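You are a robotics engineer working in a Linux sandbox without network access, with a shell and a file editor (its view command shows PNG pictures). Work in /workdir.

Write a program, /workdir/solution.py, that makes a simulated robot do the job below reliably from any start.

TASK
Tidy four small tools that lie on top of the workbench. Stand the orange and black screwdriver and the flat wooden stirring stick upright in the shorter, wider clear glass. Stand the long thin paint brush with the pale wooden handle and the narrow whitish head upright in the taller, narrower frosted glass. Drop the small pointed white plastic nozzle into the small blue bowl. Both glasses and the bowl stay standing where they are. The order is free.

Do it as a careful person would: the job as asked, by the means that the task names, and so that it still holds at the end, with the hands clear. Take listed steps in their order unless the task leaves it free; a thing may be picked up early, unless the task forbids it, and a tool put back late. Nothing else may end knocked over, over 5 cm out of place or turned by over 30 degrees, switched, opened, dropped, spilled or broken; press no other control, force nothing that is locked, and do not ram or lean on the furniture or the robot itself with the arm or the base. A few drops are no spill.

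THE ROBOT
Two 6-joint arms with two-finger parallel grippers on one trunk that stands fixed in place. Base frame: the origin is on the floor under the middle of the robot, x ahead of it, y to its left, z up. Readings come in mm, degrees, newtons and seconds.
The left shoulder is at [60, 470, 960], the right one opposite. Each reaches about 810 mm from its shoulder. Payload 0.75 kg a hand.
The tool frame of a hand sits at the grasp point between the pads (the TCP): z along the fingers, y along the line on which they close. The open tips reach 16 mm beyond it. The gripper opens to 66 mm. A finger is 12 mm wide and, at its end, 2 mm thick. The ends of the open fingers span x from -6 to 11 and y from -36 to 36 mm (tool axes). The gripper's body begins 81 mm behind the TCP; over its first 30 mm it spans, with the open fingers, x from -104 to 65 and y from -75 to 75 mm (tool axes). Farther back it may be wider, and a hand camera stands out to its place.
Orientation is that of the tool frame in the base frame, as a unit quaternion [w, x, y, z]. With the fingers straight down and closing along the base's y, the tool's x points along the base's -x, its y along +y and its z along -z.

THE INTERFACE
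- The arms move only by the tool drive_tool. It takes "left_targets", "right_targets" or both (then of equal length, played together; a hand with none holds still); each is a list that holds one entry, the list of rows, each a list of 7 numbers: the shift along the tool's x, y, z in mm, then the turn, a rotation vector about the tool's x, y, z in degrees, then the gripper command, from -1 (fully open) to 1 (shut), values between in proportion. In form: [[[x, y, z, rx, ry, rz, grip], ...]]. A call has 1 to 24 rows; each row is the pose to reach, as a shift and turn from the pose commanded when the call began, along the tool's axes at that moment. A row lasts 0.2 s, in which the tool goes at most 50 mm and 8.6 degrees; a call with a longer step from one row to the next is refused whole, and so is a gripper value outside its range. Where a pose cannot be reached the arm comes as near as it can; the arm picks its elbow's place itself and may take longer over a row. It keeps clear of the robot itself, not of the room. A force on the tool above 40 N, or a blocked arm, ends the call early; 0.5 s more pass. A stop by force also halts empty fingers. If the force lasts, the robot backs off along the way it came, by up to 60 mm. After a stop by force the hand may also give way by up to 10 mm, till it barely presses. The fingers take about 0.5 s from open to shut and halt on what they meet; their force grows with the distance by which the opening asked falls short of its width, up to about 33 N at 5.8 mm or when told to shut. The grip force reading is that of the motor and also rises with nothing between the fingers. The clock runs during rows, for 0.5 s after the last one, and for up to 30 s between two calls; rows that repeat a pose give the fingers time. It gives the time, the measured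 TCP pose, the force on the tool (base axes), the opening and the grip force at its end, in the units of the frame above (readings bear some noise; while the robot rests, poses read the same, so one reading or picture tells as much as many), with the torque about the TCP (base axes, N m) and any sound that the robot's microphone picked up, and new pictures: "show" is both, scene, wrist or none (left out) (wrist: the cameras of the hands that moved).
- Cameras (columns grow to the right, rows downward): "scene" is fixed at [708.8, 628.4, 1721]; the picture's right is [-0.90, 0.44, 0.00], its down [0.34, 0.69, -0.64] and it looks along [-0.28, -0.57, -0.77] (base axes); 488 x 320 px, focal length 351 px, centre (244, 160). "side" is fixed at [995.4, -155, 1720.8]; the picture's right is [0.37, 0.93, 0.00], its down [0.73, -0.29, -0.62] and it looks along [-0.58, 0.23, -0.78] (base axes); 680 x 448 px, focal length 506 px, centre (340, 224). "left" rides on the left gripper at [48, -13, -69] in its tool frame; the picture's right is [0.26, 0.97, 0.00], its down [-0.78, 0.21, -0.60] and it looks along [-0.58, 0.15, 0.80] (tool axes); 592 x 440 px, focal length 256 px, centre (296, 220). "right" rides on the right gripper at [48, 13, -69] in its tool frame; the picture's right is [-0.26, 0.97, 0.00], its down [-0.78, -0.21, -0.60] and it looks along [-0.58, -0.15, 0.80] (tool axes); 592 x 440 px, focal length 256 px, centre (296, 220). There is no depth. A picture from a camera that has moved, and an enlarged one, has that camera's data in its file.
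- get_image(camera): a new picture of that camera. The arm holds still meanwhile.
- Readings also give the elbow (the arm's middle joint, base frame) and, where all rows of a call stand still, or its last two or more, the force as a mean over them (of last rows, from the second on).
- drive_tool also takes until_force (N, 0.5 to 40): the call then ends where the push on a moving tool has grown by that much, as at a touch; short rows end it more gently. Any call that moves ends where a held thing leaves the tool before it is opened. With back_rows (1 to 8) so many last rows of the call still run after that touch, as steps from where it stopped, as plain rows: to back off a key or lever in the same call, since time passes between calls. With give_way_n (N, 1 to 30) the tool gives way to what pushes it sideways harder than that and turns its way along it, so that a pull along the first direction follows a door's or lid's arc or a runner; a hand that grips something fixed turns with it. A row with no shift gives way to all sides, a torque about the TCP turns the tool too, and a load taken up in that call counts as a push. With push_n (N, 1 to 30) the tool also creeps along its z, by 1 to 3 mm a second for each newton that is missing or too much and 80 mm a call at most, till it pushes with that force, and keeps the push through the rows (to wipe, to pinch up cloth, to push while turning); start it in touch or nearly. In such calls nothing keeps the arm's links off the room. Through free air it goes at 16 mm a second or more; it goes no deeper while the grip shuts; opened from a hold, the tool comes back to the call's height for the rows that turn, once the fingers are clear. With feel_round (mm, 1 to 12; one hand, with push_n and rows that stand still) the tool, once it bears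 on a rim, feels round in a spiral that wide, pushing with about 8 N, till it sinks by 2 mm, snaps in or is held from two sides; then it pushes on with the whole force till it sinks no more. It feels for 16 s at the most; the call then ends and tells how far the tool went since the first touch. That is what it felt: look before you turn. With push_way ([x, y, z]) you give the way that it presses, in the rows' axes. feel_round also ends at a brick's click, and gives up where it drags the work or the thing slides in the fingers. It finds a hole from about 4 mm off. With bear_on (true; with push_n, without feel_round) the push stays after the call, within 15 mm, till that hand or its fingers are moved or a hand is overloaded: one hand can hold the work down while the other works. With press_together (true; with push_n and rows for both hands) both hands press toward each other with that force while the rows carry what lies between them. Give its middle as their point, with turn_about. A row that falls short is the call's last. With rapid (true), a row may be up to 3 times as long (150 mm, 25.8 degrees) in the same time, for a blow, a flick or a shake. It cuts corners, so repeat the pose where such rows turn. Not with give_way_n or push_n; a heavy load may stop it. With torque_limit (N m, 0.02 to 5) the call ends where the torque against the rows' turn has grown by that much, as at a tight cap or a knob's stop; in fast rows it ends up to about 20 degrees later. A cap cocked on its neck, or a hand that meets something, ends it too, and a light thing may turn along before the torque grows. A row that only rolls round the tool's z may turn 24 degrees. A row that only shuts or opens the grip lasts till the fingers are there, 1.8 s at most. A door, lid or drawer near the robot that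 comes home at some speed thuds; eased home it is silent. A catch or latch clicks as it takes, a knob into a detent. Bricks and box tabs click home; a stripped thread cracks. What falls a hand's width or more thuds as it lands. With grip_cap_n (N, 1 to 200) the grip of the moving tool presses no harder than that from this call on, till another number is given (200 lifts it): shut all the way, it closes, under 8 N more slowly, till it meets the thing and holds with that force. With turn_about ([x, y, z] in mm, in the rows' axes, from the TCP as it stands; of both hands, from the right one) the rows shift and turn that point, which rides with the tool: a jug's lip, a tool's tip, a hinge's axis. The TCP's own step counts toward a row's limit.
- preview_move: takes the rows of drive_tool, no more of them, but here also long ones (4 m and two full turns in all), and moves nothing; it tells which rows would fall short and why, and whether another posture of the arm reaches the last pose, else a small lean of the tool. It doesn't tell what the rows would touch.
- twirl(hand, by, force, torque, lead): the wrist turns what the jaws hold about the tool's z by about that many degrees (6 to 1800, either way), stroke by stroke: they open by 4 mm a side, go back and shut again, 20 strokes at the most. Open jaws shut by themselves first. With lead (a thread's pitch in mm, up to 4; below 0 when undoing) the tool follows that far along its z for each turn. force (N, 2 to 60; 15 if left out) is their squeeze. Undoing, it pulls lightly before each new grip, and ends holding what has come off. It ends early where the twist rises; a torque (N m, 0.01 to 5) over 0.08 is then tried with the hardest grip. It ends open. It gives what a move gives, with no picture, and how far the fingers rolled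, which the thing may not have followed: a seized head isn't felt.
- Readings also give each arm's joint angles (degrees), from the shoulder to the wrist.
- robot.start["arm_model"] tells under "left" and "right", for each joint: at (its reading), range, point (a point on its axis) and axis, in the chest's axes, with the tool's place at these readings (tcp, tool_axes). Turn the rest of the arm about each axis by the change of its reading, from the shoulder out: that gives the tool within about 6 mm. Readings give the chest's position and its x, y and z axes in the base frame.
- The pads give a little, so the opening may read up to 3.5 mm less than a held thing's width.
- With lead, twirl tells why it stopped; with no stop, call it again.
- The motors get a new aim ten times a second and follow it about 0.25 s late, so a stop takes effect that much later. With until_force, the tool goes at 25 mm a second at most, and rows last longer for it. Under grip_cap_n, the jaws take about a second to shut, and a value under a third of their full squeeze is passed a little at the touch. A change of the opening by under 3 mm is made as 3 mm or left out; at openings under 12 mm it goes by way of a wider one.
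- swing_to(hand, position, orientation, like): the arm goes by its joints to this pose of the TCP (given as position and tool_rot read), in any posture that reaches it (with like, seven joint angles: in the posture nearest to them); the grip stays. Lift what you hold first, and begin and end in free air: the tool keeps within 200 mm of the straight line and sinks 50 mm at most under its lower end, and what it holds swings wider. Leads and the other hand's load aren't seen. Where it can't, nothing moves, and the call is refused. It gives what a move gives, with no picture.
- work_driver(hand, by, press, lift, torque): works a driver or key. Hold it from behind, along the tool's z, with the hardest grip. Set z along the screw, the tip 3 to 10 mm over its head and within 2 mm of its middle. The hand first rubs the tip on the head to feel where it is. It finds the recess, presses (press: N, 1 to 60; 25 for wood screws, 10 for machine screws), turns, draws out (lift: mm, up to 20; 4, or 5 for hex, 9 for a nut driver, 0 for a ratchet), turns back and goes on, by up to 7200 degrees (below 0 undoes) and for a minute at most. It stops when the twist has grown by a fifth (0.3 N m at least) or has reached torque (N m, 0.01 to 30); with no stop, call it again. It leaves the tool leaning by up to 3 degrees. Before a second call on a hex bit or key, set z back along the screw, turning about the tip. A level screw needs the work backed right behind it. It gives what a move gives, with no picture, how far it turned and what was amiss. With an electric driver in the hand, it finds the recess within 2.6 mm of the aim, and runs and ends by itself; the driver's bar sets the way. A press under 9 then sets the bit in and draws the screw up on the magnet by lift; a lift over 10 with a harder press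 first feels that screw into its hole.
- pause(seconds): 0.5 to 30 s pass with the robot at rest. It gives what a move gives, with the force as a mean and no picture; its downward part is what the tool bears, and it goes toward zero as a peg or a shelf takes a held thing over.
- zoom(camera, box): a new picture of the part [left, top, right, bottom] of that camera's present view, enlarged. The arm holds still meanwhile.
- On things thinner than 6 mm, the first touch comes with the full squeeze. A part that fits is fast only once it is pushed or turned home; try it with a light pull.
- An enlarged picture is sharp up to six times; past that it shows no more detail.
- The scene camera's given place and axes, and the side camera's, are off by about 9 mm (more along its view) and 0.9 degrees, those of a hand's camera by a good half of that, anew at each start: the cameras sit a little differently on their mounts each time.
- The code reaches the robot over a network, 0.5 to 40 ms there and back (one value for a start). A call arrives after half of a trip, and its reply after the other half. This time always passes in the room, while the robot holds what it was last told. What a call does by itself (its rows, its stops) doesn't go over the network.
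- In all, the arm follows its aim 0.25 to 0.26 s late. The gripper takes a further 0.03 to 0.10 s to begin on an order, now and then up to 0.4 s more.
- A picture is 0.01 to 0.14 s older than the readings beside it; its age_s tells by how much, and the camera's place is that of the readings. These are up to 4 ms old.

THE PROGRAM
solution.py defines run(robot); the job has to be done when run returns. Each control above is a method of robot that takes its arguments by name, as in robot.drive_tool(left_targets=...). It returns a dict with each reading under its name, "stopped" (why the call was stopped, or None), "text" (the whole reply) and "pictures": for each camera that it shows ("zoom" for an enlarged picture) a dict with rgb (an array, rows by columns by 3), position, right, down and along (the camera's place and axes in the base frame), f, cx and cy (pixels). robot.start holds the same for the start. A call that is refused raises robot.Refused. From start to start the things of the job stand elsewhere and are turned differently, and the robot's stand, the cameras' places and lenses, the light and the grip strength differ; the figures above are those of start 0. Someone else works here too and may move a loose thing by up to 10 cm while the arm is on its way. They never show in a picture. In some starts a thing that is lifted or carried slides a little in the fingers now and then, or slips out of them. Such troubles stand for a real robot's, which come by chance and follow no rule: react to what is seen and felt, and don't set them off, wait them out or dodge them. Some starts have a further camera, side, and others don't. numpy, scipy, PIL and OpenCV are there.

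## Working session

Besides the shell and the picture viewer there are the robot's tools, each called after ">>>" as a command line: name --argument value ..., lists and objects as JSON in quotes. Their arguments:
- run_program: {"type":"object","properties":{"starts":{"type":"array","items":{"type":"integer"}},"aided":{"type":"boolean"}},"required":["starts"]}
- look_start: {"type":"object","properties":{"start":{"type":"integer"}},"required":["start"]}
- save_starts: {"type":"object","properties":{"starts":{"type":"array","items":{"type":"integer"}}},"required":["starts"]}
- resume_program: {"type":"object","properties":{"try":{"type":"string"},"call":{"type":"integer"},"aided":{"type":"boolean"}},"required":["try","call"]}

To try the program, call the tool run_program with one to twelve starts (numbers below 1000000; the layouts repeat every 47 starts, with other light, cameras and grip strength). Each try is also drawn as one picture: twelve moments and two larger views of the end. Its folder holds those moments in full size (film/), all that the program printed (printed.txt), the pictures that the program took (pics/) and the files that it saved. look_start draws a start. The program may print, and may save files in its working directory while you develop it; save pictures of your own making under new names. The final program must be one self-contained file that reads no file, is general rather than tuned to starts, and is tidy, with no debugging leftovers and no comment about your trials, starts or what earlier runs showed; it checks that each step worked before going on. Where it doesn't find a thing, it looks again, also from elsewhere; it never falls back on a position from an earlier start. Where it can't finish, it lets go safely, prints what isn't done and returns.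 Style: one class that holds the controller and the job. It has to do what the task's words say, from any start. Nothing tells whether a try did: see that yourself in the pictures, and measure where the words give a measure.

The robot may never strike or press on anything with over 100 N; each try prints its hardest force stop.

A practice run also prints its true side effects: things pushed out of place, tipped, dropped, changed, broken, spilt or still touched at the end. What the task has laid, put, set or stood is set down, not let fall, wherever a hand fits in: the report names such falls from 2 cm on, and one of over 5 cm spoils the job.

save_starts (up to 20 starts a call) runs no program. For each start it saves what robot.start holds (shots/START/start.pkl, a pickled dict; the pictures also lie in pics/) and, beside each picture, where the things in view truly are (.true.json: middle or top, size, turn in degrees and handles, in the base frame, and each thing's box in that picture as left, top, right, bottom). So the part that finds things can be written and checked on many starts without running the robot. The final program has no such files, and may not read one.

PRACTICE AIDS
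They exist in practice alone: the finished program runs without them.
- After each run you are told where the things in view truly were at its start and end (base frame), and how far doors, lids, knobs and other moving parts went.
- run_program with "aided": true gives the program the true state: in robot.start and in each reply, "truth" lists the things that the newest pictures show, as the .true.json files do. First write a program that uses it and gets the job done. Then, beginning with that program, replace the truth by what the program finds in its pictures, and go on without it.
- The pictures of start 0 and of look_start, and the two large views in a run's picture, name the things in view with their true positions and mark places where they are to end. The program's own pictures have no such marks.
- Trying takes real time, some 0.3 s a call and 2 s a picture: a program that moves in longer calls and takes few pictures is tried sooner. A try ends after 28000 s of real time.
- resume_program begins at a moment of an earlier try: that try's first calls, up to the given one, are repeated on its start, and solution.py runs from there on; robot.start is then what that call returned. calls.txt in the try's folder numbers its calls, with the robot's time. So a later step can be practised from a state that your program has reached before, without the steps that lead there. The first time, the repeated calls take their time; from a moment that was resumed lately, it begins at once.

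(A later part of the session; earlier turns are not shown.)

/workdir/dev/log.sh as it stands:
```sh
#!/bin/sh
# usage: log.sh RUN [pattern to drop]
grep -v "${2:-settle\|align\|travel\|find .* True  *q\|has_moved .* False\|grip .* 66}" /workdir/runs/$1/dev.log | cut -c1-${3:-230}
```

>>> run_program --starts '[0,2,3,6,7,8,9,10,11,12]' --aided true

```text
start 0: the program ran to its end; ended at 364 s after 390 calls; force stops 0; side effects: none; picture: runs/013_start0/film.png
truly, at the start (base frame, mm): sash brush middle [459.0, 310.0, 922.0], turned -178.0 degrees; frosted glass middle [596.0, 179.0, 938.0], turned -77.0 degrees; cross screwdriver middle [423.0, 73.0, 895.0], turned -17.0 degrees; drinking glass middle [626.0, 32.0, 929.0], turned 174.0 degrees; stirring stick middle [533.0, -71.0, 882.0], turned 175.0 degrees; cartridge nozzle middle [464.0, -194.0, 887.0], turned -143.0 degrees; small bowl middle [643.0, -196.0, 902.0], turned 175.0 degrees; cordless driver bit middle [420.0, 362.0, 908.0], turned to -0.5 degrees (shut 0.0, open 360.0); cordless driver direction switch middle [546.0, 348.0, 907.0], slid to 0.0 (shut 0.0, open 14.0)
truly, at the end (base frame, mm): sash brush middle [579.0, 189.0, 1028.0], turned 108.0 degrees; frosted glass middle [596.0, 179.0, 938.0], turned -77.0 degrees; cross screwdriver middle [628.0, 32.0, 993.0], turned 172.0 degrees; drinking glass middle [626.0, 32.0, 929.0], turned 174.0 degrees; stirring stick middle [591.0, 17.0, 1030.0], turned -154.0 degrees; cartridge nozzle middle [633.0, -187.0, 889.0], turned -151.0 degrees; small bowl middle [643.0, -196.0, 902.0], turned 175.0 degrees; cordless driver bit middle [420.0, 362.0, 908.0], turned to -0.5 degrees (shut 0.0, open 360.0); cordless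 driver trigger middle [497.0, 426.0, 909.0], slid to -0.0 (shut 0.0, open 8.0); battery pack A middle [507.0, 543.0, 911.0], turned -170.0 degrees; cordless driver middle [509.0, 435.0, 909.0], turned -170.0 degrees; battery pack A latch middle [547.0, 553.0, 911.0], turned to 0.0 degrees (shut 0.0, open 60.0); cordless driver direction switch middle [546.0, 348.0, 907.0], slid to 0.0 (shut 0.0, open 14.0)
truly, parts that move: cordless driver bit turns from 0 (shut) to 360 (open) degrees: -0.5 at the start, -0.5 to -0.5 on the way, -0.5 at the end; cordless driver direction switch slides from 0 (shut) to 14 (open) mm: 0 at the start, 0 to 0 on the way, 0 at the end; cordless driver trigger slides from 0 (shut) to 8 (open) mm: -0 at the start, -0 to -0 on the way, -0 at the end; battery pack A latch turns from 0 (shut) to 60 (open) degrees: 0 at the start, 0 to 0 on the way, 0 at the end; heat gun switch slides from 0 (shut) to 14 (open) mm: 0 at the start, 0 to 0 on the way, 0 at the end
the stick meets something on its way down
the nozzle is in the bowl
the screwdriver is in the clear glass
the stick is in the clear glass
the brush is in the frosted glass

start 2: the program ran to its end; ended at 374 s after 362 calls; force stops 0; side effects: none; picture: runs/013_start2/film.png
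truly, at the start (base frame, mm): sash brush middle [459.0, 360.0, 922.0], turned -178.0 degrees; frosted glass middle [604.0, 305.0, 938.0], turned 47.0 degrees; cross screwdriver middle [516.0, 255.0, 895.0], turned 87.0 degrees; drinking glass middle [622.0, 6.0, 929.0], turned 109.0 degrees; stirring stick middle [408.0, 41.0, 882.0], turned 103.0 degrees; cartridge nozzle middle [458.0, -178.0, 887.0], turned -41.0 degrees; small bowl middle [683.0, -134.0, 902.0], turned 105.0 degrees; cordless driver bit middle [420.0, 412.0, 908.0], turned to -0.5 degrees (shut 0.0, open 360.0)
truly, at the end (base frame, mm): sash brush middle [585.0, 309.0, 1027.0], turned 121.0 degrees; frosted glass middle [604.0, 305.0, 938.0], turned 47.0 degrees; cross screwdriver middle [622.0, 14.0, 993.0], turned 114.0 degrees; drinking glass middle [622.0, 6.0, 929.0], turned 109.0 degrees; stirring stick middle [600.0, -23.0, 1030.0], turned 54.0 degrees; cartridge nozzle middle [667.0, -123.0, 889.0], turned -138.0 degrees; small bowl middle [683.0, -134.0, 902.0], turned 105.0 degrees; cordless driver bit middle [420.0, 412.0, 908.0], turned to -0.5 degrees (shut 0.0, open 360.0); cordless driver trigger middle [497.0, 476.0, 909.0], slid to -0.0 (shut 0.0, open 8.0); cordless driver middle [509.0, 485.0, 909.0], turned -170.0 degrees; battery pack A middle [507.0, 593.0, 911.0], turned -170.0 degrees; cordless driver direction switch middle [546.0, 398.0, 907.0], slid to 0.0 (shut 0.0, open 14.0); battery pack A latch middle [547.0, 603.0, 911.0], turned to 0.0 degrees (shut 0.0, open 60.0)
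truly, parts that move: cordless driver bit turns from 0 (shut) to 360 (open) degrees: -0.5 at the start, -0.5 to -0.5 on the way, -0.5 at the end; cordless driver trigger slides from 0 (shut) to 8 (open) mm: -0 at the start, -0 to -0 on the way, -0 at the end; cordless driver direction switch slides from 0 (shut) to 14 (open) mm: 0 at the start, 0 to 0 on the way, 0 at the end; battery pack A latch turns from 0 (shut) to 60 (open) degrees: 0 at the start, 0 to 0 on the way, 0 at the end; heat gun switch slides from 0 (shut) to 14 (open) mm: 0 at the start, 0 to 0 on the way, 0 at the end
the nozzle has been moved
the nozzle is in the bowl
the screwdriver is in the clear glass
the stick is in the clear glass
the brush is in the frosted glass

start 3: the program ran to its end; ended at 397 s after 414 calls; force stops 0; side effects: none; picture: runs/013_start3/film.png
truly, at the start (base frame, mm): sash brush middle [460.0, 310.0, 922.0], turned -178.0 degrees; frosted glass middle [648.0, 188.0, 938.0], turned -114.0 degrees; cross screwdriver middle [403.0, 77.0, 895.0], turned 78.0 degrees; drinking glass middle [608.0, 16.0, 929.0], turned 26.0 degrees; stirring stick middle [553.0, -68.0, 882.0], turned -4.0 degrees; cartridge nozzle middle [471.0, -175.0, 887.0], turned 0.0 degrees; small bowl middle [639.0, -188.0, 902.0], turned 91.0 degrees; cordless driver bit middle [420.0, 362.0, 908.0], turned to -0.5 degrees (shut 0.0, open 360.0); cordless driver direction switch middle [546.0, 348.0, 907.0], slid to 0.0 (shut 0.0, open 14.0)
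truly, at the end (base frame, mm): sash brush middle [636.0, 203.0, 1027.0], turned 100.0 degrees; frosted glass middle [648.0, 188.0, 938.0], turned -114.0 degrees; cross screwdriver middle [609.0, 18.0, 993.0], turned 158.0 degrees; drinking glass middle [608.0, 16.0, 929.0], turned 26.0 degrees; stirring stick middle [574.0, 2.0, 1030.0], turned 22.0 degrees; cartridge nozzle middle [635.0, -206.0, 890.0], turned 166.0 degrees; small bowl middle [639.0, -188.0, 902.0], turned 91.0 degrees; cordless driver bit middle [420.0, 362.0, 908.0], turned to -0.5 degrees (shut 0.0, open 360.0); cordless driver trigger middle [497.0, 426.0, 909.0], slid to -0.0 (shut 0.0, open 8.0); battery pack A middle [507.0, 543.0, 911.0], turned -170.0 degrees; cordless driver middle [510.0, 434.0, 909.0], turned -170.0 degrees; cordless driver direction switch middle [546.0, 348.0, 907.0], slid to 0.0 (shut 0.0, open 14.0)
truly, parts that move: cordless driver bit turns from 0 (shut) to 360 (open) degrees: -0.5 at the start, -0.5 to -0.5 on the way, -0.5 at the end; cordless driver direction switch slides from 0 (shut) to 14 (open) mm: 0 at the start, 0 to 0 on the way, 0 at the end; cordless driver trigger slides from 0 (shut) to 8 (open) mm: -0 at the start, -0 to -0 on the way, -0 at the end; battery pack A latch turns from 0 (shut) to 60 (open) degrees: 0 at the start, 0 to 0 on the way, 0 at the end; heat gun switch slides from 0 (shut) to 14 (open) mm: 0 at the start, 0 to 0 on the way, 0 at the end
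the nozzle has been moved
the nozzle is in the bowl
the screwdriver is in the clear glass
the stick is in the clear glass
the brush is in the frosted glass

start 6: the program ran to its end; ended at 377 s after 352 calls; force stops 0; side effects: none; picture: runs/013_start6/film.png
truly, at the start (base frame, mm): sash brush middle [459.0, 360.0, 922.0], turned -178.0 degrees; frosted glass middle [534.0, 311.0, 938.0], turned -159.0 degrees; cross screwdriver middle [406.0, 226.0, 895.0], turned 90.0 degrees; drinking glass middle [568.0, 76.0, 929.0], turned 100.0 degrees; stirring stick middle [537.0, 4.0, 882.0], turned 2.0 degrees; cartridge nozzle middle [509.0, -140.0, 887.0], turned 44.0 degrees; small bowl middle [658.0, -159.0, 902.0], turned 142.0 degrees; cordless driver bit middle [420.0, 412.0, 908.0], turned to -0.5 degrees (shut 0.0, open 360.0); cordless driver direction switch middle [546.0, 398.0, 907.0], slid to 0.0 (shut 0.0, open 14.0); cordless driver trigger middle [497.0, 476.0, 909.0], slid to -0.0 (shut 0.0, open 8.0)
truly, at the end (base frame, mm): sash brush middle [514.0, 311.0, 1027.0], turned 128.0 degrees; frosted glass middle [534.0, 311.0, 938.0], turned -159.0 degrees; cross screwdriver middle [569.0, 78.0, 993.0], turned -178.0 degrees; drinking glass middle [568.0, 76.0, 929.0], turned 100.0 degrees; stirring stick middle [540.0, 52.0, 1030.0], turned 43.0 degrees; cartridge nozzle middle [654.0, -166.0, 892.0], turned -125.0 degrees; small bowl middle [658.0, -159.0, 902.0], turned 142.0 degrees; cordless driver bit middle [420.0, 412.0, 908.0], turned to -0.5 degrees (shut 0.0, open 360.0); cordless driver trigger middle [497.0, 476.0, 909.0], slid to -0.0 (shut 0.0, open 8.0); cordless driver middle [509.0, 485.0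, 909.0], turned -170.0 degrees; battery pack A middle [507.0, 593.0, 911.0], turned -170.0 degrees; cordless driver direction switch middle [546.0, 398.0, 907.0], slid to 0.0 (shut 0.0, open 14.0)
truly, parts that move: cordless driver bit turns from 0 (shut) to 360 (open) degrees: -0.5 at the start, -0.5 to -0.5 on the way, -0.5 at the end; cordless driver direction switch slides from 0 (shut) to 14 (open) mm: 0 at the start, 0 to 0 on the way, 0 at the end; cordless driver trigger slides from 0 (shut) to 8 (open) mm: -0 at the start, -0 to -0 on the way, -0 at the end; battery pack A latch turns from 0 (shut) to 60 (open) degrees: 0 at the start, 0 to 0 on the way, 0 at the end
the stick has been moved
the nozzle is in the bowl
the screwdriver is in the clear glass
the stick is in the clear glass
the brush is in the frosted glass

start 7: the program ran to its end; ended at 347 s after 307 calls; force stops 0; side effects: none; picture: runs/013_start7/film.png
truly, at the start (base frame, mm): sash brush middle [409.0, 360.0, 922.0], turned -178.0 degrees; frosted glass middle [628.0, 295.0, 938.0], turned -47.0 degrees; cross screwdriver middle [363.0, 178.0, 895.0], turned -49.0 degrees; drinking glass middle [588.0, 158.0, 929.0], turned -77.0 degrees; stirring stick middle [500.0, -32.0, 882.0], turned -175.0 degrees; cartridge nozzle middle [346.0, -144.0, 887.0], turned 0.0 degrees; small bowl middle [505.0, -162.0, 902.0], turned 59.0 degrees; cordless driver bit middle [370.0, 412.0, 908.0], turned to -0.5 degrees (shut 0.0, open 360.0); cordless driver direction switch middle [496.0, 398.0, 907.0], slid to 0.0 (shut 0.0, open 14.0); cordless driver trigger middle [447.0, 476.0, 909.0], slid to -0.0 (shut 0.0, open 8.0); cordless driver middle [459.0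, 485.0, 909.0], turned -170.0 degrees
truly, at the end (base frame, mm): sash brush middle [612.0, 306.0, 1027.0], turned 26.0 degrees; frosted glass middle [628.0, 295.0, 938.0], turned -47.0 degrees; cross screwdriver middle [590.0, 155.0, 993.0], turned -175.0 degrees; drinking glass middle [588.0, 158.0, 929.0], turned -77.0 degrees; stirring stick middle [548.0, 161.0, 1029.0], turned 177.0 degrees; cartridge nozzle middle [517.0, -171.0, 888.0], turned -113.0 degrees; small bowl middle [505.0, -162.0, 902.0], turned 59.0 degrees; cordless driver bit middle [370.0, 412.0, 908.0], turned to -0.5 degrees (shut 0.0, open 360.0); cordless driver trigger middle [447.0, 476.0, 909.0], slid to -0.0 (shut 0.0, open 8.0); cordless driver middle [459.0, 485.0, 909.0], turned -170.0 degrees; battery pack A middle [457.0, 593.0, 911.0], turned -170.0 degrees; cordless driver direction switch middle [496.0, 398.0, 907.0], slid to 0.0 (shut 0.0, open 14.0); battery pack A latch middle [497.0, 603.0, 911.0], turned to 0.0 degrees (shut 0.0, open 60.0)
truly, parts that move: cordless driver bit turns from 0 (shut) to 360 (open) degrees: -0.5 at the start, -0.5 to -0.5 on the way, -0.5 at the end; cordless driver direction switch slides from 0 (shut) to 14 (open) mm: 0 at the start, 0 to 0 on the way, 0 at the end; cordless driver trigger slides from 0 (shut) to 8 (open) mm: -0 at the start, -0 to -0 on the way, -0 at the end; battery pack A latch turns from 0 (shut) to 60 (open) degrees: 0 at the start, 0 to 0 on the way, 0 at the end; heat gun switch slides from 0 (shut) to 14 (open) mm: 0 at the start, 0 to 0 on the way, 0 at the end
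the nozzle is in the bowl
the screwdriver is in the clear glass
the stick is in the clear glass
the brush is in the frosted glass

start 8: the program ran to its end; ended at 342 s after 395 calls; force stops 0; side effects: none; picture: runs/013_start8/film.png
truly, at the start (base frame, mm): sash brush middle [459.0, 310.0, 922.0], turned -178.0 degrees; frosted glass middle [672.0, 280.0, 938.0], turned -17.0 degrees; cross screwdriver middle [446.0, 150.0, 895.0], turned 163.0 degrees; drinking glass middle [467.0, 22.0, 929.0], turned -117.0 degrees; stirring stick middle [520.0, -60.0, 882.0], turned 0.0 degrees; cartridge nozzle middle [394.0, -155.0, 887.0], turned -100.0 degrees; small bowl middle [638.0, -179.0, 902.0], turned 60.0 degrees; cordless driver bit middle [420.0, 362.0, 908.0], turned to -0.5 degrees (shut 0.0, open 360.0)
truly, at the end (base frame, mm): sash brush middle [656.0, 290.0, 1027.0], turned 107.0 degrees; frosted glass middle [672.0, 280.0, 938.0], turned -17.0 degrees; cross screwdriver middle [467.0, 23.0, 993.0], turned 168.0 degrees; drinking glass middle [467.0, 22.0, 929.0], turned -117.0 degrees; stirring stick middle [438.0, 1.0, 1031.0], turned 34.0 degrees; cartridge nozzle middle [629.0, -182.0, 892.0], turned -140.0 degrees; small bowl middle [638.0, -179.0, 902.0], turned 60.0 degrees; cordless driver bit middle [420.0, 362.0, 908.0], turned to -0.5 degrees (shut 0.0, open 360.0); cordless driver trigger middle [497.0, 426.0, 909.0], slid to -0.0 (shut 0.0, open 8.0); battery pack A middle [507.0, 543.0, 911.0], turned -170.0 degrees; cordless driver middle [509.0, 435.0, 909.0], turned -170.0 degrees; battery pack A latch middle [547.0, 553.0, 911.0], turned to 0.0 degrees (shut 0.0, open 60.0); cordless driver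 direction switch middle [546.0, 348.0, 907.0], slid to 0.0 (shut 0.0, open 14.0)
truly, parts that move: cordless driver bit turns from 0 (shut) to 360 (open) degrees: -0.5 at the start, -0.5 to -0.5 on the way, -0.5 at the end; battery pack A latch turns from 0 (shut) to 60 (open) degrees: 0 at the start, 0 to 0 on the way, 0 at the end; cordless driver direction switch slides from 0 (shut) to 14 (open) mm: 0 at the start, 0 to 0 on the way, 0 at the end; cordless driver trigger slides from 0 (shut) to 8 (open) mm: -0 at the start, -0 to -0 on the way, -0 at the end; heat gun switch slides from 0 (shut) to 14 (open) mm: 0 at the start, 0 to 0 on the way, 0 at the end
the nozzle is in the bowl
the screwdriver is in the clear glass
the stick is in the clear glass
the brush is in the frosted glass

start 9: the program ran to its end; ended at 579 s after 595 calls; force stops 2, the hardest at 40 N; side effects: none; picture: runs/013_start9/film.png
truly, at the start (base frame, mm): sash brush middle [409.0, 407.0, 929.0], turned -180.0 degrees; frosted glass middle [589.0, 284.0, 938.0], turned 88.0 degrees; cross screwdriver middle [330.0, 247.0, 895.0], turned -170.0 degrees; drinking glass middle [407.0, 120.0, 929.0], turned -159.0 degrees; stirring stick middle [563.0, -31.0, 882.0], turned -96.0 degrees; cartridge nozzle middle [292.0, 19.0, 887.0], turned 84.0 degrees; small bowl middle [689.0, -79.0, 902.0], turned -104.0 degrees; cordless driver bit middle [370.0, 462.0, 908.0], turned to -0.5 degrees (shut 0.0, open 360.0); cordless driver direction switch middle [496.0, 448.0, 907.0], slid to 0.0 (shut 0.0, open 14.0); cordless driver trigger middle [447.0, 526.0, 909.0], slid to -0.0 (shut 0.0, open 8.0); cordless driver middle [459.0, 535.0, 909.0],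 turned -170.0 degrees
truly, at the end (base frame, mm): sash brush middle [606.0, 293.0, 1027.0], turned 103.0 degrees; frosted glass middle [589.0, 284.0, 938.0], turned 88.0 degrees; cross screwdriver middle [407.0, 118.0, 993.0], turned -172.0 degrees; drinking glass middle [407.0, 120.0, 929.0], turned -159.0 degrees; stirring stick middle [380.0, 97.0, 1031.0], turned -140.0 degrees; cartridge nozzle middle [674.0, -75.0, 889.0], turned -120.0 degrees; small bowl middle [689.0, -79.0, 902.0], turned -104.0 degrees; cordless driver bit middle [370.0, 462.0, 908.0], turned to -0.5 degrees (shut 0.0, open 360.0); cordless driver trigger middle [447.0, 526.0, 909.0], slid to -0.0 (shut 0.0, open 8.0); cordless driver middle [459.0, 535.0, 909.0], turned -170.0 degrees; cordless driver direction switch middle [496.0, 448.0, 907.0], slid to 0.0 (shut 0.0, open 14.0); battery pack A middle [457.0, 643.0, 911.0], turned -170.0 degrees
truly, parts that move: cordless driver bit turns from 0 (shut) to 360 (open) degrees: -0.5 at the start, -0.5 to -0.5 on the way, -0.5 at the end; cordless driver direction switch slides from 0 (shut) to 14 (open) mm: 0 at the start, 0 to 0 on the way, 0 at the end; cordless driver trigger slides from 0 (shut) to 8 (open) mm: -0 at the start, -0 to -0 on the way, -0 at the end; heat gun switch slides from 0 (shut) to 14 (open) mm: 0 at the start, 0 to 0 on the way, 0 at the end
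the right hand was stopped: stopped in row 1 (right hand): the force on the tool passed its limit at 40 N (the readings are from after the stop); the commanded pose is now the measured one
the right hand was stopped: stopped in row 3 (right hand): the force on the tool passed its limit at 40 N (the readings are from after the stop); the commanded pose is now the measured one
the clear glass has been moved
the clear glass has been moved
the nozzle is in the bowl
the screwdriver is in the clear glass
the stick is in the clear glass
the brush is in the frosted glass

start 10: the program ran to its end; ended at 453 s after 466 calls; force stops 0; side effects: none; picture: runs/013_start10/film.png
truly, at the start (base frame, mm): sash brush middle [459.0, 410.0, 922.0], turned -178.0 degrees; frosted glass middle [597.0, 292.0, 938.0], turned -169.0 degrees; cross screwdriver middle [396.0, 175.0, 895.0], turned 71.0 degrees; drinking glass middle [533.0, 133.0, 929.0], turned -121.0 degrees; stirring stick middle [520.0, 40.0, 882.0], turned 0.0 degrees; cartridge nozzle middle [494.0, -107.0, 887.0], turned -10.0 degrees; small bowl middle [608.0, -103.0, 902.0], turned 1.0 degrees; cordless driver bit middle [420.0, 462.0, 908.0], turned to -0.5 degrees (shut 0.0, open 360.0)
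truly, at the end (base frame, mm): sash brush middle [616.0, 290.0, 1027.0], turned 32.0 degrees; frosted glass middle [597.0, 292.0, 938.0], turned -169.0 degrees; cross screwdriver middle [535.0, 137.0, 993.0], turned -172.0 degrees; drinking glass middle [533.0, 133.0, 929.0], turned -121.0 degrees; stirring stick middle [497.0, 117.0, 1029.0], turned 22.0 degrees; cartridge nozzle middle [599.0, -102.0, 891.0], turned 155.0 degrees; small bowl middle [608.0, -103.0, 902.0], turned 1.0 degrees; cordless driver bit middle [420.0, 462.0, 908.0], turned to -0.5 degrees (shut 0.0, open 360.0); cordless driver trigger middle [497.0, 526.0, 909.0], slid to -0.0 (shut 0.0, open 8.0); cordless driver middle [509.0, 535.0, 909.0], turned -170.0 degrees; cordless driver direction switch middle [546.0, 448.0, 907.0], slid to 0.0 (shut 0.0, open 14.0); battery pack A middle [507.0, 643.0, 911.0], turned -170.0 degrees; battery pack A latch middle [547.0, 653.0, 911.0], turned to 0.0 degrees (shut 0.0, open 60.0)
truly, parts that move: cordless driver bit turns from 0 (shut) to 360 (open) degrees: -0.5 at the start, -0.5 to -0.5 on the way, -0.5 at the end; cordless driver trigger slides from 0 (shut) to 8 (open) mm: -0 at the start, -0 to -0 on the way, -0 at the end; cordless driver direction switch slides from 0 (shut) to 14 (open) mm: 0 at the start, 0 to 0 on the way, 0 at the end; battery pack A latch turns from 0 (shut) to 60 (open) degrees: 0 at the start, 0 to 0 on the way, 0 at the end; heat gun switch slides from 0 (shut) to 14 (open) mm: 0 at the start, 0 to 0 on the way, 0 at the end
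the left hand was stopped: stopped in row 6 (left hand): the held thing left the tool; the commanded pose is now the measured one
the left hand was stopped: stopped in row 9 (left hand): the held thing left the tool; the commanded pose is now the measured one
the nozzle is in the bowl
the screwdriver is in the clear glass
the stick is in the clear glass
the brush is in the frosted glass

start 11: the program ran to its end; ended at 366 s after 389 calls; force stops 0; side effects: none; picture: runs/013_start11/film.png
truly, at the start (base frame, mm): sash brush middle [459.0, 310.0, 922.0], turned -178.0 degrees; frosted glass middle [524.0, 272.0, 938.0], turned 169.0 degrees; cross screwdriver middle [470.0, 118.0, 895.0], turned 164.0 degrees; drinking glass middle [475.0, 14.0, 929.0], turned 163.0 degrees; stirring stick middle [520.0, -60.0, 882.0], turned 0.0 degrees; cartridge nozzle middle [385.0, -139.0, 887.0], turned 137.0 degrees; small bowl middle [721.0, -174.0, 902.0], turned 62.0 degrees; cordless driver bit middle [420.0, 362.0, 908.0], turned to -0.5 degrees (shut 0.0, open 360.0); cordless driver direction switch middle [546.0, 348.0, 907.0], slid to 0.0 (shut 0.0, open 14.0); cordless driver trigger middle [497.0, 426.0, 909.0], slid to -0.0 (shut 0.0, open 8.0); cordless driver middle [509.0, 435.0, 909.0], turned -170.0 degrees
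truly, at the end (base frame, mm): sash brush middle [527.0, 291.0, 1027.0], turned 26.0 degrees; frosted glass middle [524.0, 272.0, 938.0], turned 169.0 degrees; cross screwdriver middle [476.0, 16.0, 993.0], turned 173.0 degrees; drinking glass middle [475.0, 14.0, 929.0], turned 163.0 degrees; stirring stick middle [440.0, 1.0, 1030.0], turned 21.0 degrees; cartridge nozzle middle [719.0, -168.0, 892.0], turned 155.0 degrees; small bowl middle [721.0, -174.0, 902.0], turned 62.0 degrees; cordless driver bit middle [420.0, 362.0, 908.0], turned to -0.5 degrees (shut 0.0, open 360.0); cordless driver trigger middle [497.0, 426.0, 909.0], slid to -0.0 (shut 0.0, open 8.0); battery pack A middle [507.0, 543.0, 911.0], turned -170.0 degrees; cordless driver middle [509.0, 435.0, 909.0], turned -170.0 degrees; battery pack A latch middle [547.0, 553.0, 911.0], turned to 0.0 degrees (shut 0.0, open 60.0); cordless driver direction switch middle [546.0, 348.0, 907.0], slid to 0.0 (shut 0.0, open 14.0)
truly, parts that move: cordless driver bit turns from 0 (shut) to 360 (open) degrees: -0.5 at the start, -0.5 to -0.5 on the way, -0.5 at the end; cordless driver direction switch slides from 0 (shut) to 14 (open) mm: 0 at the start, 0 to 0 on the way, 0 at the end; cordless driver trigger slides from 0 (shut) to 8 (open) mm: -0 at the start, -0 to -0 on the way, -0 at the end; battery pack A latch turns from 0 (shut) to 60 (open) degrees: 0 at the start, 0 to 0 on the way, 0 at the end; heat gun switch slides from 0 (shut) to 14 (open) mm: 0 at the start, 0 to 0 on the way, 0 at the end
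the nozzle is in the bowl
the screwdriver is in the clear glass
the stick is in the clear glass
the brush is in the frosted glass

start 12: the program ran to its end; ended at 359 s after 329 calls; force stops 0; side effects: none; picture: runs/013_start12/film.png
truly, at the start (base frame, mm): sash brush middle [460.0, 357.0, 930.0], turned -179.0 degrees; frosted glass middle [558.0, 296.0, 938.0], turned -51.0 degrees; cross screwdriver middle [404.0, 171.0, 895.0], turned -138.0 degrees; drinking glass middle [568.0, 157.0, 929.0], turned -123.0 degrees; stirring stick middle [464.0, -15.0, 882.0], turned -172.0 degrees; cartridge nozzle middle [421.0, -164.0, 887.0], turned 143.0 degrees; small bowl middle [651.0, -127.0, 902.0], turned 86.0 degrees; cordless driver bit middle [420.0, 412.0, 908.0], turned to -0.5 degrees (shut 0.0, open 360.0); cordless driver direction switch middle [546.0, 398.0, 907.0], slid to 0.0 (shut 0.0, open 14.0)
truly, at the end (base frame, mm): sash brush middle [570.0, 312.0, 1027.0], turned 117.0 degrees; frosted glass middle [558.0, 296.0, 938.0], turned -51.0 degrees; cross screwdriver middle [570.0, 156.0, 993.0], turned -168.0 degrees; drinking glass middle [568.0, 157.0, 929.0], turned -123.0 degrees; stirring stick middle [530.0, 163.0, 1029.0], turned 172.0 degrees; cartridge nozzle middle [636.0, -115.0, 888.0], turned -139.0 degrees; small bowl middle [651.0, -127.0, 902.0], turned 86.0 degrees; cordless driver bit middle [420.0, 412.0, 908.0], turned to -0.5 degrees (shut 0.0, open 360.0); cordless driver middle [509.0, 485.0, 909.0], turned -170.0 degrees; battery pack A middle [507.0, 593.0, 911.0], turned -170.0 degrees; battery pack A latch middle [547.0, 603.0, 911.0], turned to 0.0 degrees (shut 0.0, open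 60.0)
truly, parts that move: cordless driver bit turns from 0 (shut) to 360 (open) degrees: -0.5 at the start, -0.5 to -0.5 on the way, -0.5 at the end; cordless driver direction switch slides from 0 (shut) to 14 (open) mm: 0 at the start, 0 to 0 on the way, 0 at the end; battery pack A latch turns from 0 (shut) to 60 (open) degrees: 0 at the start, 0 to 0 on the way, 0 at the end; cordless driver trigger slides from 0 (shut) to 8 (open) mm: -0 at the start, -0 to -0 on the way, -0 at the end; heat gun switch slides from 0 (shut) to 14 (open) mm: 0 at the start, 0 to 0 on the way, 0 at the end
the nozzle is in the bowl
the screwdriver is in the clear glass
the stick is in the clear glass
the brush is in the frosted glass
```

```bash
cd /workdir; dev/log.sh 013_start9 | cut -c1-190 | head -70
```

```text
[29 t19 c7] survey 8 880.589839792426 ['scene', 'side'] [array([-4.1, -2.8, -0.6]), array([-0.9, -2.3, -2.1])]
[29 t19 c30] plan nozzle ('right', np.float64(5.8), 'at', array([10.5,  0. , 11. ]), 'z', [-1.0, -0.0, -0.0], 'x', [0.0, 0.0, 1.0], False)
[29 t19 c30] PICK nozzle
[39 t57 c31]   grip right 40 -> 40.0 0.1 tcp [291.7   3.5 932.1]
[42 t62 c31]   grip right 0 -> 15.0 13.6 tcp [293.1   4.8 897.5]
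[46 t64 c31]   load True 3 ici q 0.44 d [-5. -1.  3.] [-0.  0.  0.] foot [-400.   70.   87.] err [ 1.  5. -7.] w14.8
[46 t64 c31] PUT
[55 t77 c32] >>> the right hand was stopped: stopped in row 1 (right hand): the force on the tool passed its limit at 40 N (the readings are from after the stop); the commanded pose is now t
[57 t80 c32] >>> the right hand was stopped: stopped in row 3 (right hand): the force on the tool passed its limit at 40 N (the readings are from after the stop); the commanded pose is now t
[60 t87 c33]   grip right 40 -> 39.9 0.0 tcp [391.  -86.3 907. ]
[83 t112 c37] plan nozzle ('right', np.float64(6.2), 'at', array([10.9,  0. , 11. ]), 'z', [-1.0, -0.0, -0.0], 'x', [0.0, 0.0, 1.0], False)
[83 t112 c39] plan screwdriver ('left', np.float64(1.0), 'at', array([  9.3,  -1.6, 124.5]), 'z', [-0.93, 0.16, -0.34], 'x', [-0.3, 0.1, 0.9], True)
[83 t112 c40] plan stick ('right', np.float64(1.4), 'at', array([ 14.8,   0. , 203.5]), 'z', [-0.87, -0.0, -0.5], 'x', [-0.5, 0.0, 0.9], False)
[83 t112 c42] plan brush ('left', np.float64(0.6), 'at', array([  0.,   0., 142.]), 'z', [-0.94, -0.0, -0.34], 'x', [-0.3, 0.0, 0.9], False)
[83 t112 c42] PICK brush
[96 t127 c43]   grip left 44 -> 43.9 0.1 tcp [412.3 415.8 963.6]
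[100 t132 c43]   grip left 0 -> 15.1 21.4 tcp [412.1 409.8 929.2]
[104 t134 c44]   load True 7 eci q 0.60 d [1. 1. 2.] [1. 0. 0.] foot [-177.    7.  119.] err [2. 5. 1.] w15.1
[104 t134 c44] PUT
[117 t144 c47]   load True 8 eci q 0.45 0.45 d [-2. -1. -2.] [-1.  1.  0.] foot [  3.   3. 154.] err [1. 1. 1.] w15.1
[124 t149 c51]   load True 9 eci q 0.42 0.42 d [-0. -1. -0.] [-0.  0.  0.] foot [ 0.  1. 92.] err [2. 2. 2.] w15.1
[129 t155 c55]   load False 10 eci q 0.33 0.33 d [ 0. -0.  0.] [0. 0. 0.] foot [-3. -4. 27.] err [2. 2. 3.] w15.1
[141 t166 c58]   load True 11 eci q 0.45 0.45 d [-2. -0.  1.] [-0.  1.  0.] foot [  7.   6. 156.] err [2. 2. 2.] w15.1
[147 t169 c60]   load True 12 eci q 0.47 0.47 d [ 0. -0.  0.] [ 0. -0.  0.] foot [  7.   2. 155.] err [2. 2. 2.] w15.0
[155 t175 c63]   load True 13 eci q 0.40 0.40 d [ 0. -0.  0.] [-0.  0. -0.] foot [ 2. -2. 91.] err [2. 2. 2.] w15.0
[162 t182 c67]   load False 14 eci q 0.32 0.32 d [0. 0. 0.] [0. 0. 0.] foot [-3. -4. 25.] err [2. 1. 3.] w15.0
[175 t195 c70]   load True 15 eci q 0.43 0.44 d [-1. -2. -1.] [-0.  1. -0.] foot [  8.  10. 153.] err [2. 2. 2.] w15.0
[181 t198 c72]   load True 16 eci q 0.45 0.45 d [0. 2. 1.] [ 0. -0.  0.] foot [  8.   5. 155.] err [2. 2. 3.] w15.0
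[189 t204 c76]   load True 17 eci q 0.39 0.39 d [-1. -1. -1.] [-0.  0. -0.] foot [ 5. -0. 89.] err [2. 2. 2.] w14.8
[196 t211 c80]   load False 18 eci q 0.32 0.33 d [ 0. -0.  0.] [ 0. -0. -0.] foot [-1. -2. 26.] err [2. 2. 1.] w14.8
[212 t226 c84]   load True 19 ecii q 0.48 0.49 d [-1. -2.  1.] [-0.  0. -0.] foot [  7.   8. 156.] err [2. 2. 2.] w14.8
[220 t230 c85]   load True 20 ecii q 0.51 d [-0.  2.  0.] [ 0.  0. -0.] foot [  8.   2. 155.] err [2. 3. 2.] w14.8
[229 t232 c87]   load True 21 ecii q 0.48 0.48 d [ 2. -2. -0.] [-0. -0. -0.] foot [  3.   7. 153.] err [2. 2. 3.] w14.8
[238 t237 c88]   load True 22 ecii q 0.51 d [-2.  1. -0.] [-0.  0. -0.] foot [  7.   6. 154.] err [2. 2. 2.] w14.8
[248 t241 c91]   load True 23 ecii q 0.48 0.48 d [-0.  0.  0.] [0. 0. 0.] foot [ 2.  2. 91.] err [2. 1. 3.] w14.8
[258 t248 c96]   load True 24 ecii q 0.42 0.42 d [-1. -0. -0.] [-0.  0.  0.] foot [-3. -0. 24.] err [2. 1. 2.] w14.8
[260 t255 c96]   grip left 44 -> 43.9 0.0 tcp [ 598.6  291.1 1035.2]
[281 t274 c99] find brush True done 25 q0.16/s2.8 q0.48/s2.8 q0.47/s2.8 q0.46/s2.8 q0.48/s2.8 err [2. 3. 2.] tilt 10 true [606.0, 293.0, 1027.0] tilt 9 z [884.0, 1170.0]
[283 t284 c102] plan nozzle ('right', np.float64(6.1), 'at', array([10.6,  0. , 11. ]), 'z', [-1.0, -0.0, -0.0], 'x', [0.0, 0.0, 1.0], False)
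[283 t284 c105] plan screwdriver ('left', np.float64(0.4), 'at', array([  7.4,   0. , 123.7]), 'z', [-0.94, -0.0, -0.34], 'x', [-0.3, 0.0, 0.9], False)
[283 t284 c105] PICK screwdriver
[294 t296 c107]   grip left 28 -> 27.9 0.1 tcp [296.9 243.4 929.3]
[296 t299 c107]   grip left 0 -> 5.1 21.1 tcp [311.  245.9 898.5]
[300 t302 c107]   load True 28 eci q 0.71 d [-0.  0. -0.] [-0.  1. -0.] foot [-11. 140.  95.] err [ 2.  2. -3.] w5.1
[300 t302 c107] PUT
[314 t318 c110]   load True 29 ecii q 0.65 d [ 1. -2. -1.] [-0. -0. -0.] foot [ 19. -12. 144.] err [6. 2. 1.] w5.2
[322 t321 c111]   load True 30 ecii q 0.66 d [0. 0. 1.] [ 0. -0.  0.] foot [  8.  -1. 137.] err [6. 3. 1.] w5.2
[329 t324 c112]   load True 31 ecii q 0.67 d [ 0. -0. -1.] [-0. -0.  0.] foot [ 6. -4. 83.] err [6. 3. 1.] w5.2
[335 t327 c113]   load True 32 ecii q 0.60 d [0. 1. 0.] [0. 0. 0.] foot [ 5. -4. 29.] err [6. 3. 1.] w5.2
[341 t329 c114]   load True 33 ecii q 0.60 d [-1. -1.  2.] [-0.  0.  0.] foot [ 6. -0. 32.] err [6. 2. 2.] w5.2
[343 t333 c114]   grip left 28 -> 28.3 0.0 tcp [ 411.3  119.7 1019.8]
[365 t354 c118] find brush True done 34 q0.49/s2.8 q0.49/s2.8 q0.49/s2.8 q0.48/s2.8 q0.43/s2.8 err [2. 3. 1.] tilt 10 true [606.0, 293.0, 1027.0] tilt 9 z [884.0, 1170.0]
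[365 t354 c118] find screwdriver True done 35 q0.65/s2.7 err [6. 3. 2.] tilt 0 true [407.0, 118.0, 993.0] tilt 93 z [891.0, 1096.0]
[367 t364 c121] plan nozzle ('right', np.float64(5.5), 'at', array([11.1,  0. , 14. ]), 'z', [-0.97, -0.0, -0.26], 'x', [0.3, 0.0, -1.0], False)
[367 t364 c121] plan stick ('right', np.float64(2.8), 'at', array([ 14.6,   0. , 203.4]), 'z', [-0.87, -0.0, -0.5], 'x', [-0.5, 0.0, 0.9], False)
[367 t364 c121] PICK stick
[383 t378 c122]   grip right 48 -> 47.9 0.0 tcp [ 556.4 -108.3  929. ]
[387 t383 c122]   grip right 0 -> 22.9 20.7 tcp [559.2 -91.7 897.2]
[391 t385 c123]   load True 39 ici q 0.53 d [0. 1. 1.] [1. 0. 0.] foot [164. -60.  73.] err [2. 2. 1.] w22.9
[391 t385 c123] PUT
[408 t400 c125]   load True 40 icie q 0.56 d [-2.  1. -2.] [-0. -0. -0.] foot [-20. -20. 129.] err [ 2.  4. -1.] w22.9
[417 t402 c126]   load True 41 icie q 0.55 d [ 0.  1. -0.] [ 0.  0. -0.] foot [-22. -18. 137.] err [ 2.  3. -1.] w22.9
[427 t407 c127]   load True 42 icie q 0.54 d [ 0. -2.  2.] [-1.  0. -1.] foot [-21. -12.  89.] err [3. 3. 1.] w22.9
[436 t411 c128]   load True 43 icie q 0.53 d [ 3.  1. -2.] [ 0. -1.  0.] foot [-15. -14.  27.] err [ 2.  3. -1.] w22.9
[445 t415 c129]   load True 44 icie q 0.54 d [-0. -0.  2.] [-0.  0.  0.] foot [-16.  -9.  32.] err [ 3.  3. -1.] w22.9
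[448 t419 c129]   grip right 48 -> 48.0 0.1 tcp [ 368.1   90.4 1097.2]
[470 t439 c133] find brush True done 45 q0.48/s2.8 q0.48/s2.8 q0.47/s2.8 q0.47/s2.8 q0.48/s2.8 err [2. 3. 1.] tilt 10 true [606.0, 293.0, 1027.0] tilt 9 z [884.0, 1170.0]
[470 t439 c137] find screwdriver True done 46 q0.20/s2.4 q0.08/s2.4 q0.39/s2.4 q0.38/s2.4 q0.38/s2.4 q0.08/s2.4 err [6. 3. 3.] tilt 0 true [407.0, 118.0, 993.0] tilt 93 z [891.0, 1096.0]
[470 t439 c137] find stick True done 47 q0.61/s1.9 err [2. 3. 6.] tilt 8 true [380.0, 97.0, 1031.0] tilt 99 z [892.0, 1170.0]
[472 t453 c140] plan nozzle ('right', np.float64(4.7), 'at', array([ 9.9,  0. , 11. ]), 'z', [-1.0, -0.0, -0.0], 'x', [0.0, 0.0, 1.0], False)
```

```bash
cd /workdir; dev/log.sh 013_start10 | cut -c1-190 | sed -n 8,60p
```

```text
[65 t81 c33]   load True 5 iice q 0.30 d [0. 0. 0.] [-0.  0.  0.] foot [ 16.   1. 132.] err [  8.   2. -10.] w14.7
[74 t86 c34]   load True 6 iice q 0.28 d [-0.  0.  0.] [ 0. -0.  0.] foot [ 11. -11. 133.] err [ 8.  1. -6.] w14.7
[81 t90 c35]   load True 7 iice q 0.36 d [-0. -0.  0.] [-0. -0. -0.] foot [13. -9. 77.] err [ 9.  0. -4.] w14.7
[85 t96 c35]   grip right 40 -> 39.7 0.1 tcp [ 612.3 -107.8  938.4]
[108 t115 c39] find nozzle True done 8 q0.16/s4.9 q0.74/s5.3 q0.51/s5.3 q0.63/s5.3 q0.47/s5.3 err [8. 1. 1.] tilt 95 true [599.0, -102.0, 891.0] tilt 60 z [879.0, 904.0]
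[110 t123 c41] plan screwdriver ('left', np.float64(0.7), 'at', array([  7.8,   0. , 123.8]), 'z', [-0.94, -0.0, -0.34], 'x', [-0.3, 0.0, 0.9], False)
[110 t123 c41] PICK screwdriver
[123 t138 c43]   grip left 28 -> 28.2 0.1 tcp [414.3 207.4 927.7]
[126 t142 c43]   grip left 0 -> 4.8 30.1 tcp [410.2 194.5 897.2]
[127 t144 c43] >>> the left hand was stopped: stopped in row 6 (left hand): the held thing left the tool; the commanded pose is now the measured one
[128 t145 c43]   grip left 28 -> 28.2 0.0 tcp [415.9 215.9 943.6]
[151 t160 c48] find nozzle True done 13 q0.83/s4.3 err [8. 1. 1.] tilt 95 true [599.0, -102.0, 891.0] tilt 60 z [879.0, 904.0]
[153 t170 c51] plan screwdriver ('left', np.float64(0.7), 'at', array([  7.7,   0. , 123.8]), 'z', [-0.94, -0.0, -0.34], 'x', [-0.3, 0.0, 0.9], False)
[153 t170 c51] PICK screwdriver
[164 t183 c53]   grip left 28 -> 28.2 0.1 tcp [413.7 215.4 927.3]
[168 t188 c53]   grip left 0 -> 5.1 30.3 tcp [411.5 204.  897.3]
[172 t190 c53]   load True 18 eic q 0.67 d [2. 0. 0.] [ 0. -1. -0.] foot [-164.  -11.   95.] err [ 7.  0. -5.] w5.1
[172 t190 c53] PUT
[188 t204 c55]   load True 19 eici q 0.66 d [0. 2. 1.] [ 1. -0.  0.] foot [ 22.  14. 129.] err [10. -1. -0.] w5.1
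[196 t208 c57]   load True 20 eici q 0.64 d [ 1.  0. -1.] [-0. -1.  0.] foot [  9.   1. 138.] err [11. -0. -1.] w5.1
[203 t212 c58]   load True 21 eici q 0.68 d [-1. -1. -1.] [-0.  1.  0.] foot [ 8.  5. 82.] err [11.  0. -1.] w5.1
[209 t215 c59]   load True 22 eici q 0.62 d [1. 1. 0.] [ 0. -0. -0.] foot [ 6.  2. 30.] err [11.  1. -1.] w5.1
[211 t219 c59]   grip left 28 -> 28.2 0.0 tcp [ 544.6  136.5 1019.9]
[235 t239 c61] find screwdriver True done 23 q0.68/s3.7 err [11.  0.  0.] tilt 0 true [535.0, 137.0, 993.0] tilt 93 z [891.0, 1096.0]
[235 t239 c62] find nozzle True done 24 q0.81/s4.3 err [8. 1. 1.] tilt 96 true [599.0, -102.0, 891.0] tilt 60 z [879.0, 904.0]
[237 t246 c62] plan stick ('left', np.float64(1.4), 'at', array([ 14.9,   0. , 183.6]), 'z', [-0.87, -0.0, -0.5], 'x', [-0.5, 0.0, 0.9], False)
[237 t246 c62] PICK stick
[252 t259 c64]   grip left 48 -> 48.0 0.0 tcp [467.5  39.  925.5]
[256 t264 c64]   grip left 0 -> 23.0 30.6 tcp [487.8  40.6 896.8]
[257 t267 c64] >>> the left hand was stopped: stopped in row 9 (left hand): the held thing left the tool; the commanded pose is now the measured one
[258 t268 c64]   grip left 48 -> 47.7 0.0 tcp [440.1  37.8 961. ]
[281 t282 c66] find screwdriver True done 27 q0.71/s3.8 err [11.  0. -0.] tilt 0 true [535.0, 137.0, 993.0] tilt 93 z [891.0, 1096.0]
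[281 t282 c71] find nozzle True done 28 q0.78/s5.3 err [8. 1. 1.] tilt 96 true [599.0, -102.0, 891.0] tilt 60 z [879.0, 904.0]
[283 t294 c72] plan stick ('left', np.float64(1.1), 'at', array([ 15.3,   0. , 180.6]), 'z', [-0.94, -0.0, -0.34], 'x', [-0.3, 0.0, 0.9], False)
[283 t294 c72] PICK stick
[297 t307 c73]   grip left 48 -> 47.7 0.0 tcp [436.1  38.8 928. ]
[301 t312 c73]   grip left 0 -> 23.0 30.3 tcp [451.9  36.5 896.7]
[305 t314 c74]   load True 31 eic q 0.51 d [-1.  1.  2.] [ 0. -0.  1.] foot [ 59. -87.  75.] err [ 7.  0. -3.] w23.0
[305 t314 c74] PUT
[322 t330 c76]   load True 32 eici q 0.64 d [-10.   1.   1.] [ 0.  3. -1.] foot [-20. -18. 127.] err [ 8. -1.  1.] w22.7
[330 t333 c77]   load True 33 eici q 0.66 d [ 1. -0. -2.] [ 0. -0.  0.] foot [-19. -10. 135.] err [ 7. -0.  0.] w22.7
[339 t336 c78]   load True 34 eici q 0.64 d [ 1. -0. -6.] [-0. -0.  1.] foot [-19.  -9.  78.] err [ 7.  0. -2.] w22.7
[347 t340 c80]   load True 35 eici q 0.60 d [-0. -1. -1.] [-0.  0. -0.] foot [-15.  -3.  28.] err [ 7.  0. -1.] w22.7
[355 t343 c81]   load True 36 eici q 0.61 d [-0.  1.  1.] [ 0. -0. -0.] foot [-12.  -7.  33.] err [ 7. -0. -2.] w22.7
[357 t347 c81]   grip left 48 -> 47.7 0.0 tcp [ 504.5  116.2 1081.4]
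[381 t366 c83] find screwdriver True done 37 q0.58/s3.3 err [11.  0. -0.] tilt 0 true [535.0, 137.0, 993.0] tilt 93 z [891.0, 1096.0]
[381 t366 c85] find stick True done 38 q0.19/s2.1 q0.61/s2.3 q0.52/s2.4 q0.38/s2.6 q0.39/s2.7 err [ 5. -1.  7.] tilt 13 true [497.0, 117.0, 1029.0] tilt 103 z [892.0, 1166.0]
[381 t366 c85] find nozzle True done 39 q0.80/s4.3 err [8. 1. 0.] tilt 96 true [599.0, -102.0, 891.0] tilt 60 z [879.0, 904.0]
[383 t375 c88] plan brush ('left', np.float64(0.5), 'at', array([  0.,   0., 142.]), 'z', [-0.94, -0.0, -0.34], 'x', [-0.3, 0.0, 0.9], False)
[383 t375 c88] PICK brush
[396 t389 c90]   grip left 44 -> 43.8 0.2 tcp [466.  412.  952.3]
[398 t392 c90]   grip left 0 -> 14.7 30.2 tcp [468.4 410.6 920.1]
[402 t395 c90]   load True 42 eic q 0.54 d [ 4.  1. -1.] [ 1. -1. -0.] foot [-137.  -11.   92.] err [ 8.  1. -2.] w14.7
```

```bash
cd /workdir; dev/log.sh 013_start9 | cut -c1-190 | sed -n 71,110p; awk '$1>=44 && $1<=62' runs/013_start9/force.txt; grep -n "^\[\(4[6-9]\|5[0-9]\) " runs/013_start9/dev.log | cut -c1-200
```

```text
[472 t453 c140] PICK nozzle
[479 t460 c140]   has_moved clear glass True 48 q0.27/s1.6 [0.4 0.9 0. ] 3
[479 t460 c140] >>> the clear glass has been moved
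[500 t473 c144] find brush True done 49 q0.46/s2.8 q0.46/s2.8 q0.46/s2.8 q0.46/s2.8 q0.47/s2.8 err [2. 3. 2.] tilt 10 true [606.0, 293.0, 1027.0] tilt 9 z [884.0, 1170.0]
[500 t473 c146] find screwdriver True done 50 q0.40/s2.4 q0.40/s2.4 q0.40/s2.3 q0.22/s2.3 q0.35/s2.4 err [7. 3. 2.] tilt 1 true [407.0, 118.0, 993.0] tilt 93 z [891.0, 1096.0]
[500 t473 c146] find stick True done 51 q0.61/s1.9 err [1. 2. 6.] tilt 8 true [380.0, 97.0, 1031.0] tilt 99 z [892.0, 1170.0]
[502 t485 c148] plan nozzle ('right', np.float64(4.7), 'at', array([10.,  0., 11.]), 'z', [-1.0, -0.0, -0.0], 'x', [0.0, 0.0, 1.0], False)
[502 t485 c148] PICK nozzle
[508 t491 c149]   has_moved clear glass True 52 q0.27/s1.6 [ 0.1  0.8 -0. ] 3
[508 t491 c149] >>> the clear glass has been moved
[529 t504 c152] find brush True done 53 q0.50/s3.2 q0.50/s3.2 q0.49/s3.2 q0.49/s3.2 q0.49/s3.2 err [2. 3. 1.] tilt 10 true [606.0, 293.0, 1027.0] tilt 9 z [884.0, 1170.0]
[529 t504 c154] find screwdriver True done 54 q0.44/s2.8 q0.44/s2.8 q0.43/s2.8 q0.44/s2.8 q0.19/s2.6 err [6. 2. 2.] tilt 0 true [407.0, 118.0, 993.0] tilt 93 z [891.0, 1096.0]
[529 t504 c154] find stick True done 55 q0.62/s2.1 err [1. 2. 6.] tilt 8 true [380.0, 97.0, 1031.0] tilt 99 z [892.0, 1170.0]
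[531 t515 c157] plan nozzle ('right', np.float64(4.8), 'at', array([ 9.6,  0. , 13.6]), 'z', [-0.97, -0.0, -0.26], 'x', [-0.3, 0.0, 1.0], False)
[531 t515 c157] PICK nozzle
[542 t525 c158]   grip right 40 -> 40.0 0.1 tcp [370.7 -75.  928.2]
[546 t531 c158]   grip right 0 -> 14.8 13.3 tcp [384.8 -71.5 898.7]
[550 t533 c158]   load True 58 ici q 0.57 d [-3. -1.  3.] [ 0. -0.  0.] foot [-328.   -1.   79.] err [1. 0. 0.] w14.8
[550 t533 c158] PUT
[563 t543 c160]   load True 59 cie q 0.29 d [0. 0. 0.] [ 0. -0. -0.] foot [ 13.  -4. 136.] err [ 2. -1.  4.] w14.8
[569 t546 c160]   load True 60 cie q 0.37 d [-0.  0.  0.] [ 0.  0. -0.] foot [11.  1. 84.] err [ 1. -0.  4.] w14.8
[572 t550 c160]   grip right 40 -> 39.9 0.1 tcp [690.5 -87.2 942.8]
[593 t566 c165] find brush True done 61 q0.42/s3.0 q0.42/s3.0 q0.42/s3.0 q0.42/s3.0 q0.42/s3.0 q0.42/s3.0 err [2. 2. 1.] tilt 9 true [606.0, 293.0, 1027.0] tilt 9 z [884.0, 1170.0]
[593 t566 c168] find screwdriver True done 62 q0.14/s2.6 q0.09/s2.8 q0.38/s2.8 q0.37/s2.8 q0.38/s2.8 q0.37/s2.8 err [6. 2. 2.] tilt 1 true [407.0, 118.0, 993.0] tilt 93 z [891.0, 1096.0]
[593 t566 c168] find stick True done 63 q0.60/s2.1 err [1. 2. 6.] tilt 8 true [380.0, 97.0, 1031.0] tilt 99 z [892.0, 1170.0]
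[593 t566 c169] find nozzle True done 64 q0.07/s5.3 q0.73/s3.6 q0.50/s3.8 q0.42/s4.1 q0.61/s3.7 err [2. 1. 7.] tilt 87 true [674.0, -75.0, 889.0] tilt 119 z [874.0, 904.0]
[595 t579 c169] >>> the nozzle is in the bowl
[595 t579 c169] >>> the screwdriver is in the clear glass
[595 t579 c169] >>> the stick is in the clear glass
[595 t579 c169] >>> the brush is in the frosted glass
[595 t579 c169] END
47 left 44.4 18.9 0.0 64.0 -9.3 73.2 -18.4 -13.3 13.1 -7.3 0
52 right 38.4 25.5 0.0 47.6 -1.3 73.2 77.3 1.2 2.2 -6.2 0
53 right 34.7 50.2 0.0 33.3 -9.3 42.4 9.1 -27.5 -18.3 -5.1 0
54 right 34.7 50.4 0.0 33.0 -9.3 42.3 8.9 -7.4 -4.2 1.8 0
55 right 34.6 50.3 0.0 33.8 -8.8 42.1 8.9 -22.9 -16.2 -7.2 1
56 left 44.5 19.1 0.0 63.8 -9.3 72.9 -18.4 7.8 -7.4 6.2 0
57 right 35.1 48.3 0.0 35.4 -8.7 42.8 11.3 -28.4 -20.0 -6.7 1
58 right 43.8 12.9 0.0 88.9 10.1 61.4 38.7 14.3 13.6 0.2 0
59 right 45.4 22.2 0.0 91.1 11.3 49.4 38.0 0.6 -0.1 5.6 0
60 right 45.7 22.3 0.0 91.1 11.0 49.1 38.3 3.4 1.6 5.8 0
61 right 43.8 12.8 0.0 89.1 10.2 61.5 38.6 1.1 2.0 -7.9 0
62 left -2.0 -25.9 0.0 87.3 1.1 118.3 -1.6 9.0 -0.4 7.7 0
33:[46 t64 c31]   load True 3 ici q 0.44 d [-5. -1.  3.] [-0.  0.  0.] foot [-400.   70.   87.] err [ 1.  5. -7.] w14.8
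34:[46 t64 c31] PUT
35:[47 t68 c31]   travel left [ 463.5  119.5 1078.4] q [ 44.2  19.4  63.7  -9.1  73.2 -18.5] free 57
36:[48 t68 c32]   align left True err [-2.3 -0.2  1.8] [-0.1  2.2 -1.7]
37:[51 t68 c32]   has_moved bowl False  q0.84/s2.9 [-1.   1.  -0.1] 3
38:[53 t76 c32]   travel right [ 670.6  -73.6 1024.1] q [34.7 49.8 34.2 -9.2 41.8  9.2] free 45
39:[55 t77 c32] >>> the right hand was stopped: stopped in row 1 (right hand): the force on the tool passed its limit at 40 N (the readings are from after the stop); the commanded pose is now the meas
40:[56 t78 c32]   grip left 66.0 -> 66.0 0.1 tcp [ 463.5  119.  1083.8]
41:[57 t80 c32] >>> the right hand was stopped: stopped in row 3 (right hand): the force on the tool passed its limit at 40 N (the readings are from after the stop); the commanded pose is now the meas
42:[58 t83 c33]   travel right [ 380.8 -117.7  992.5] q [43.8 12.9 88.2 10.3 62.8 39. ] free 53
```

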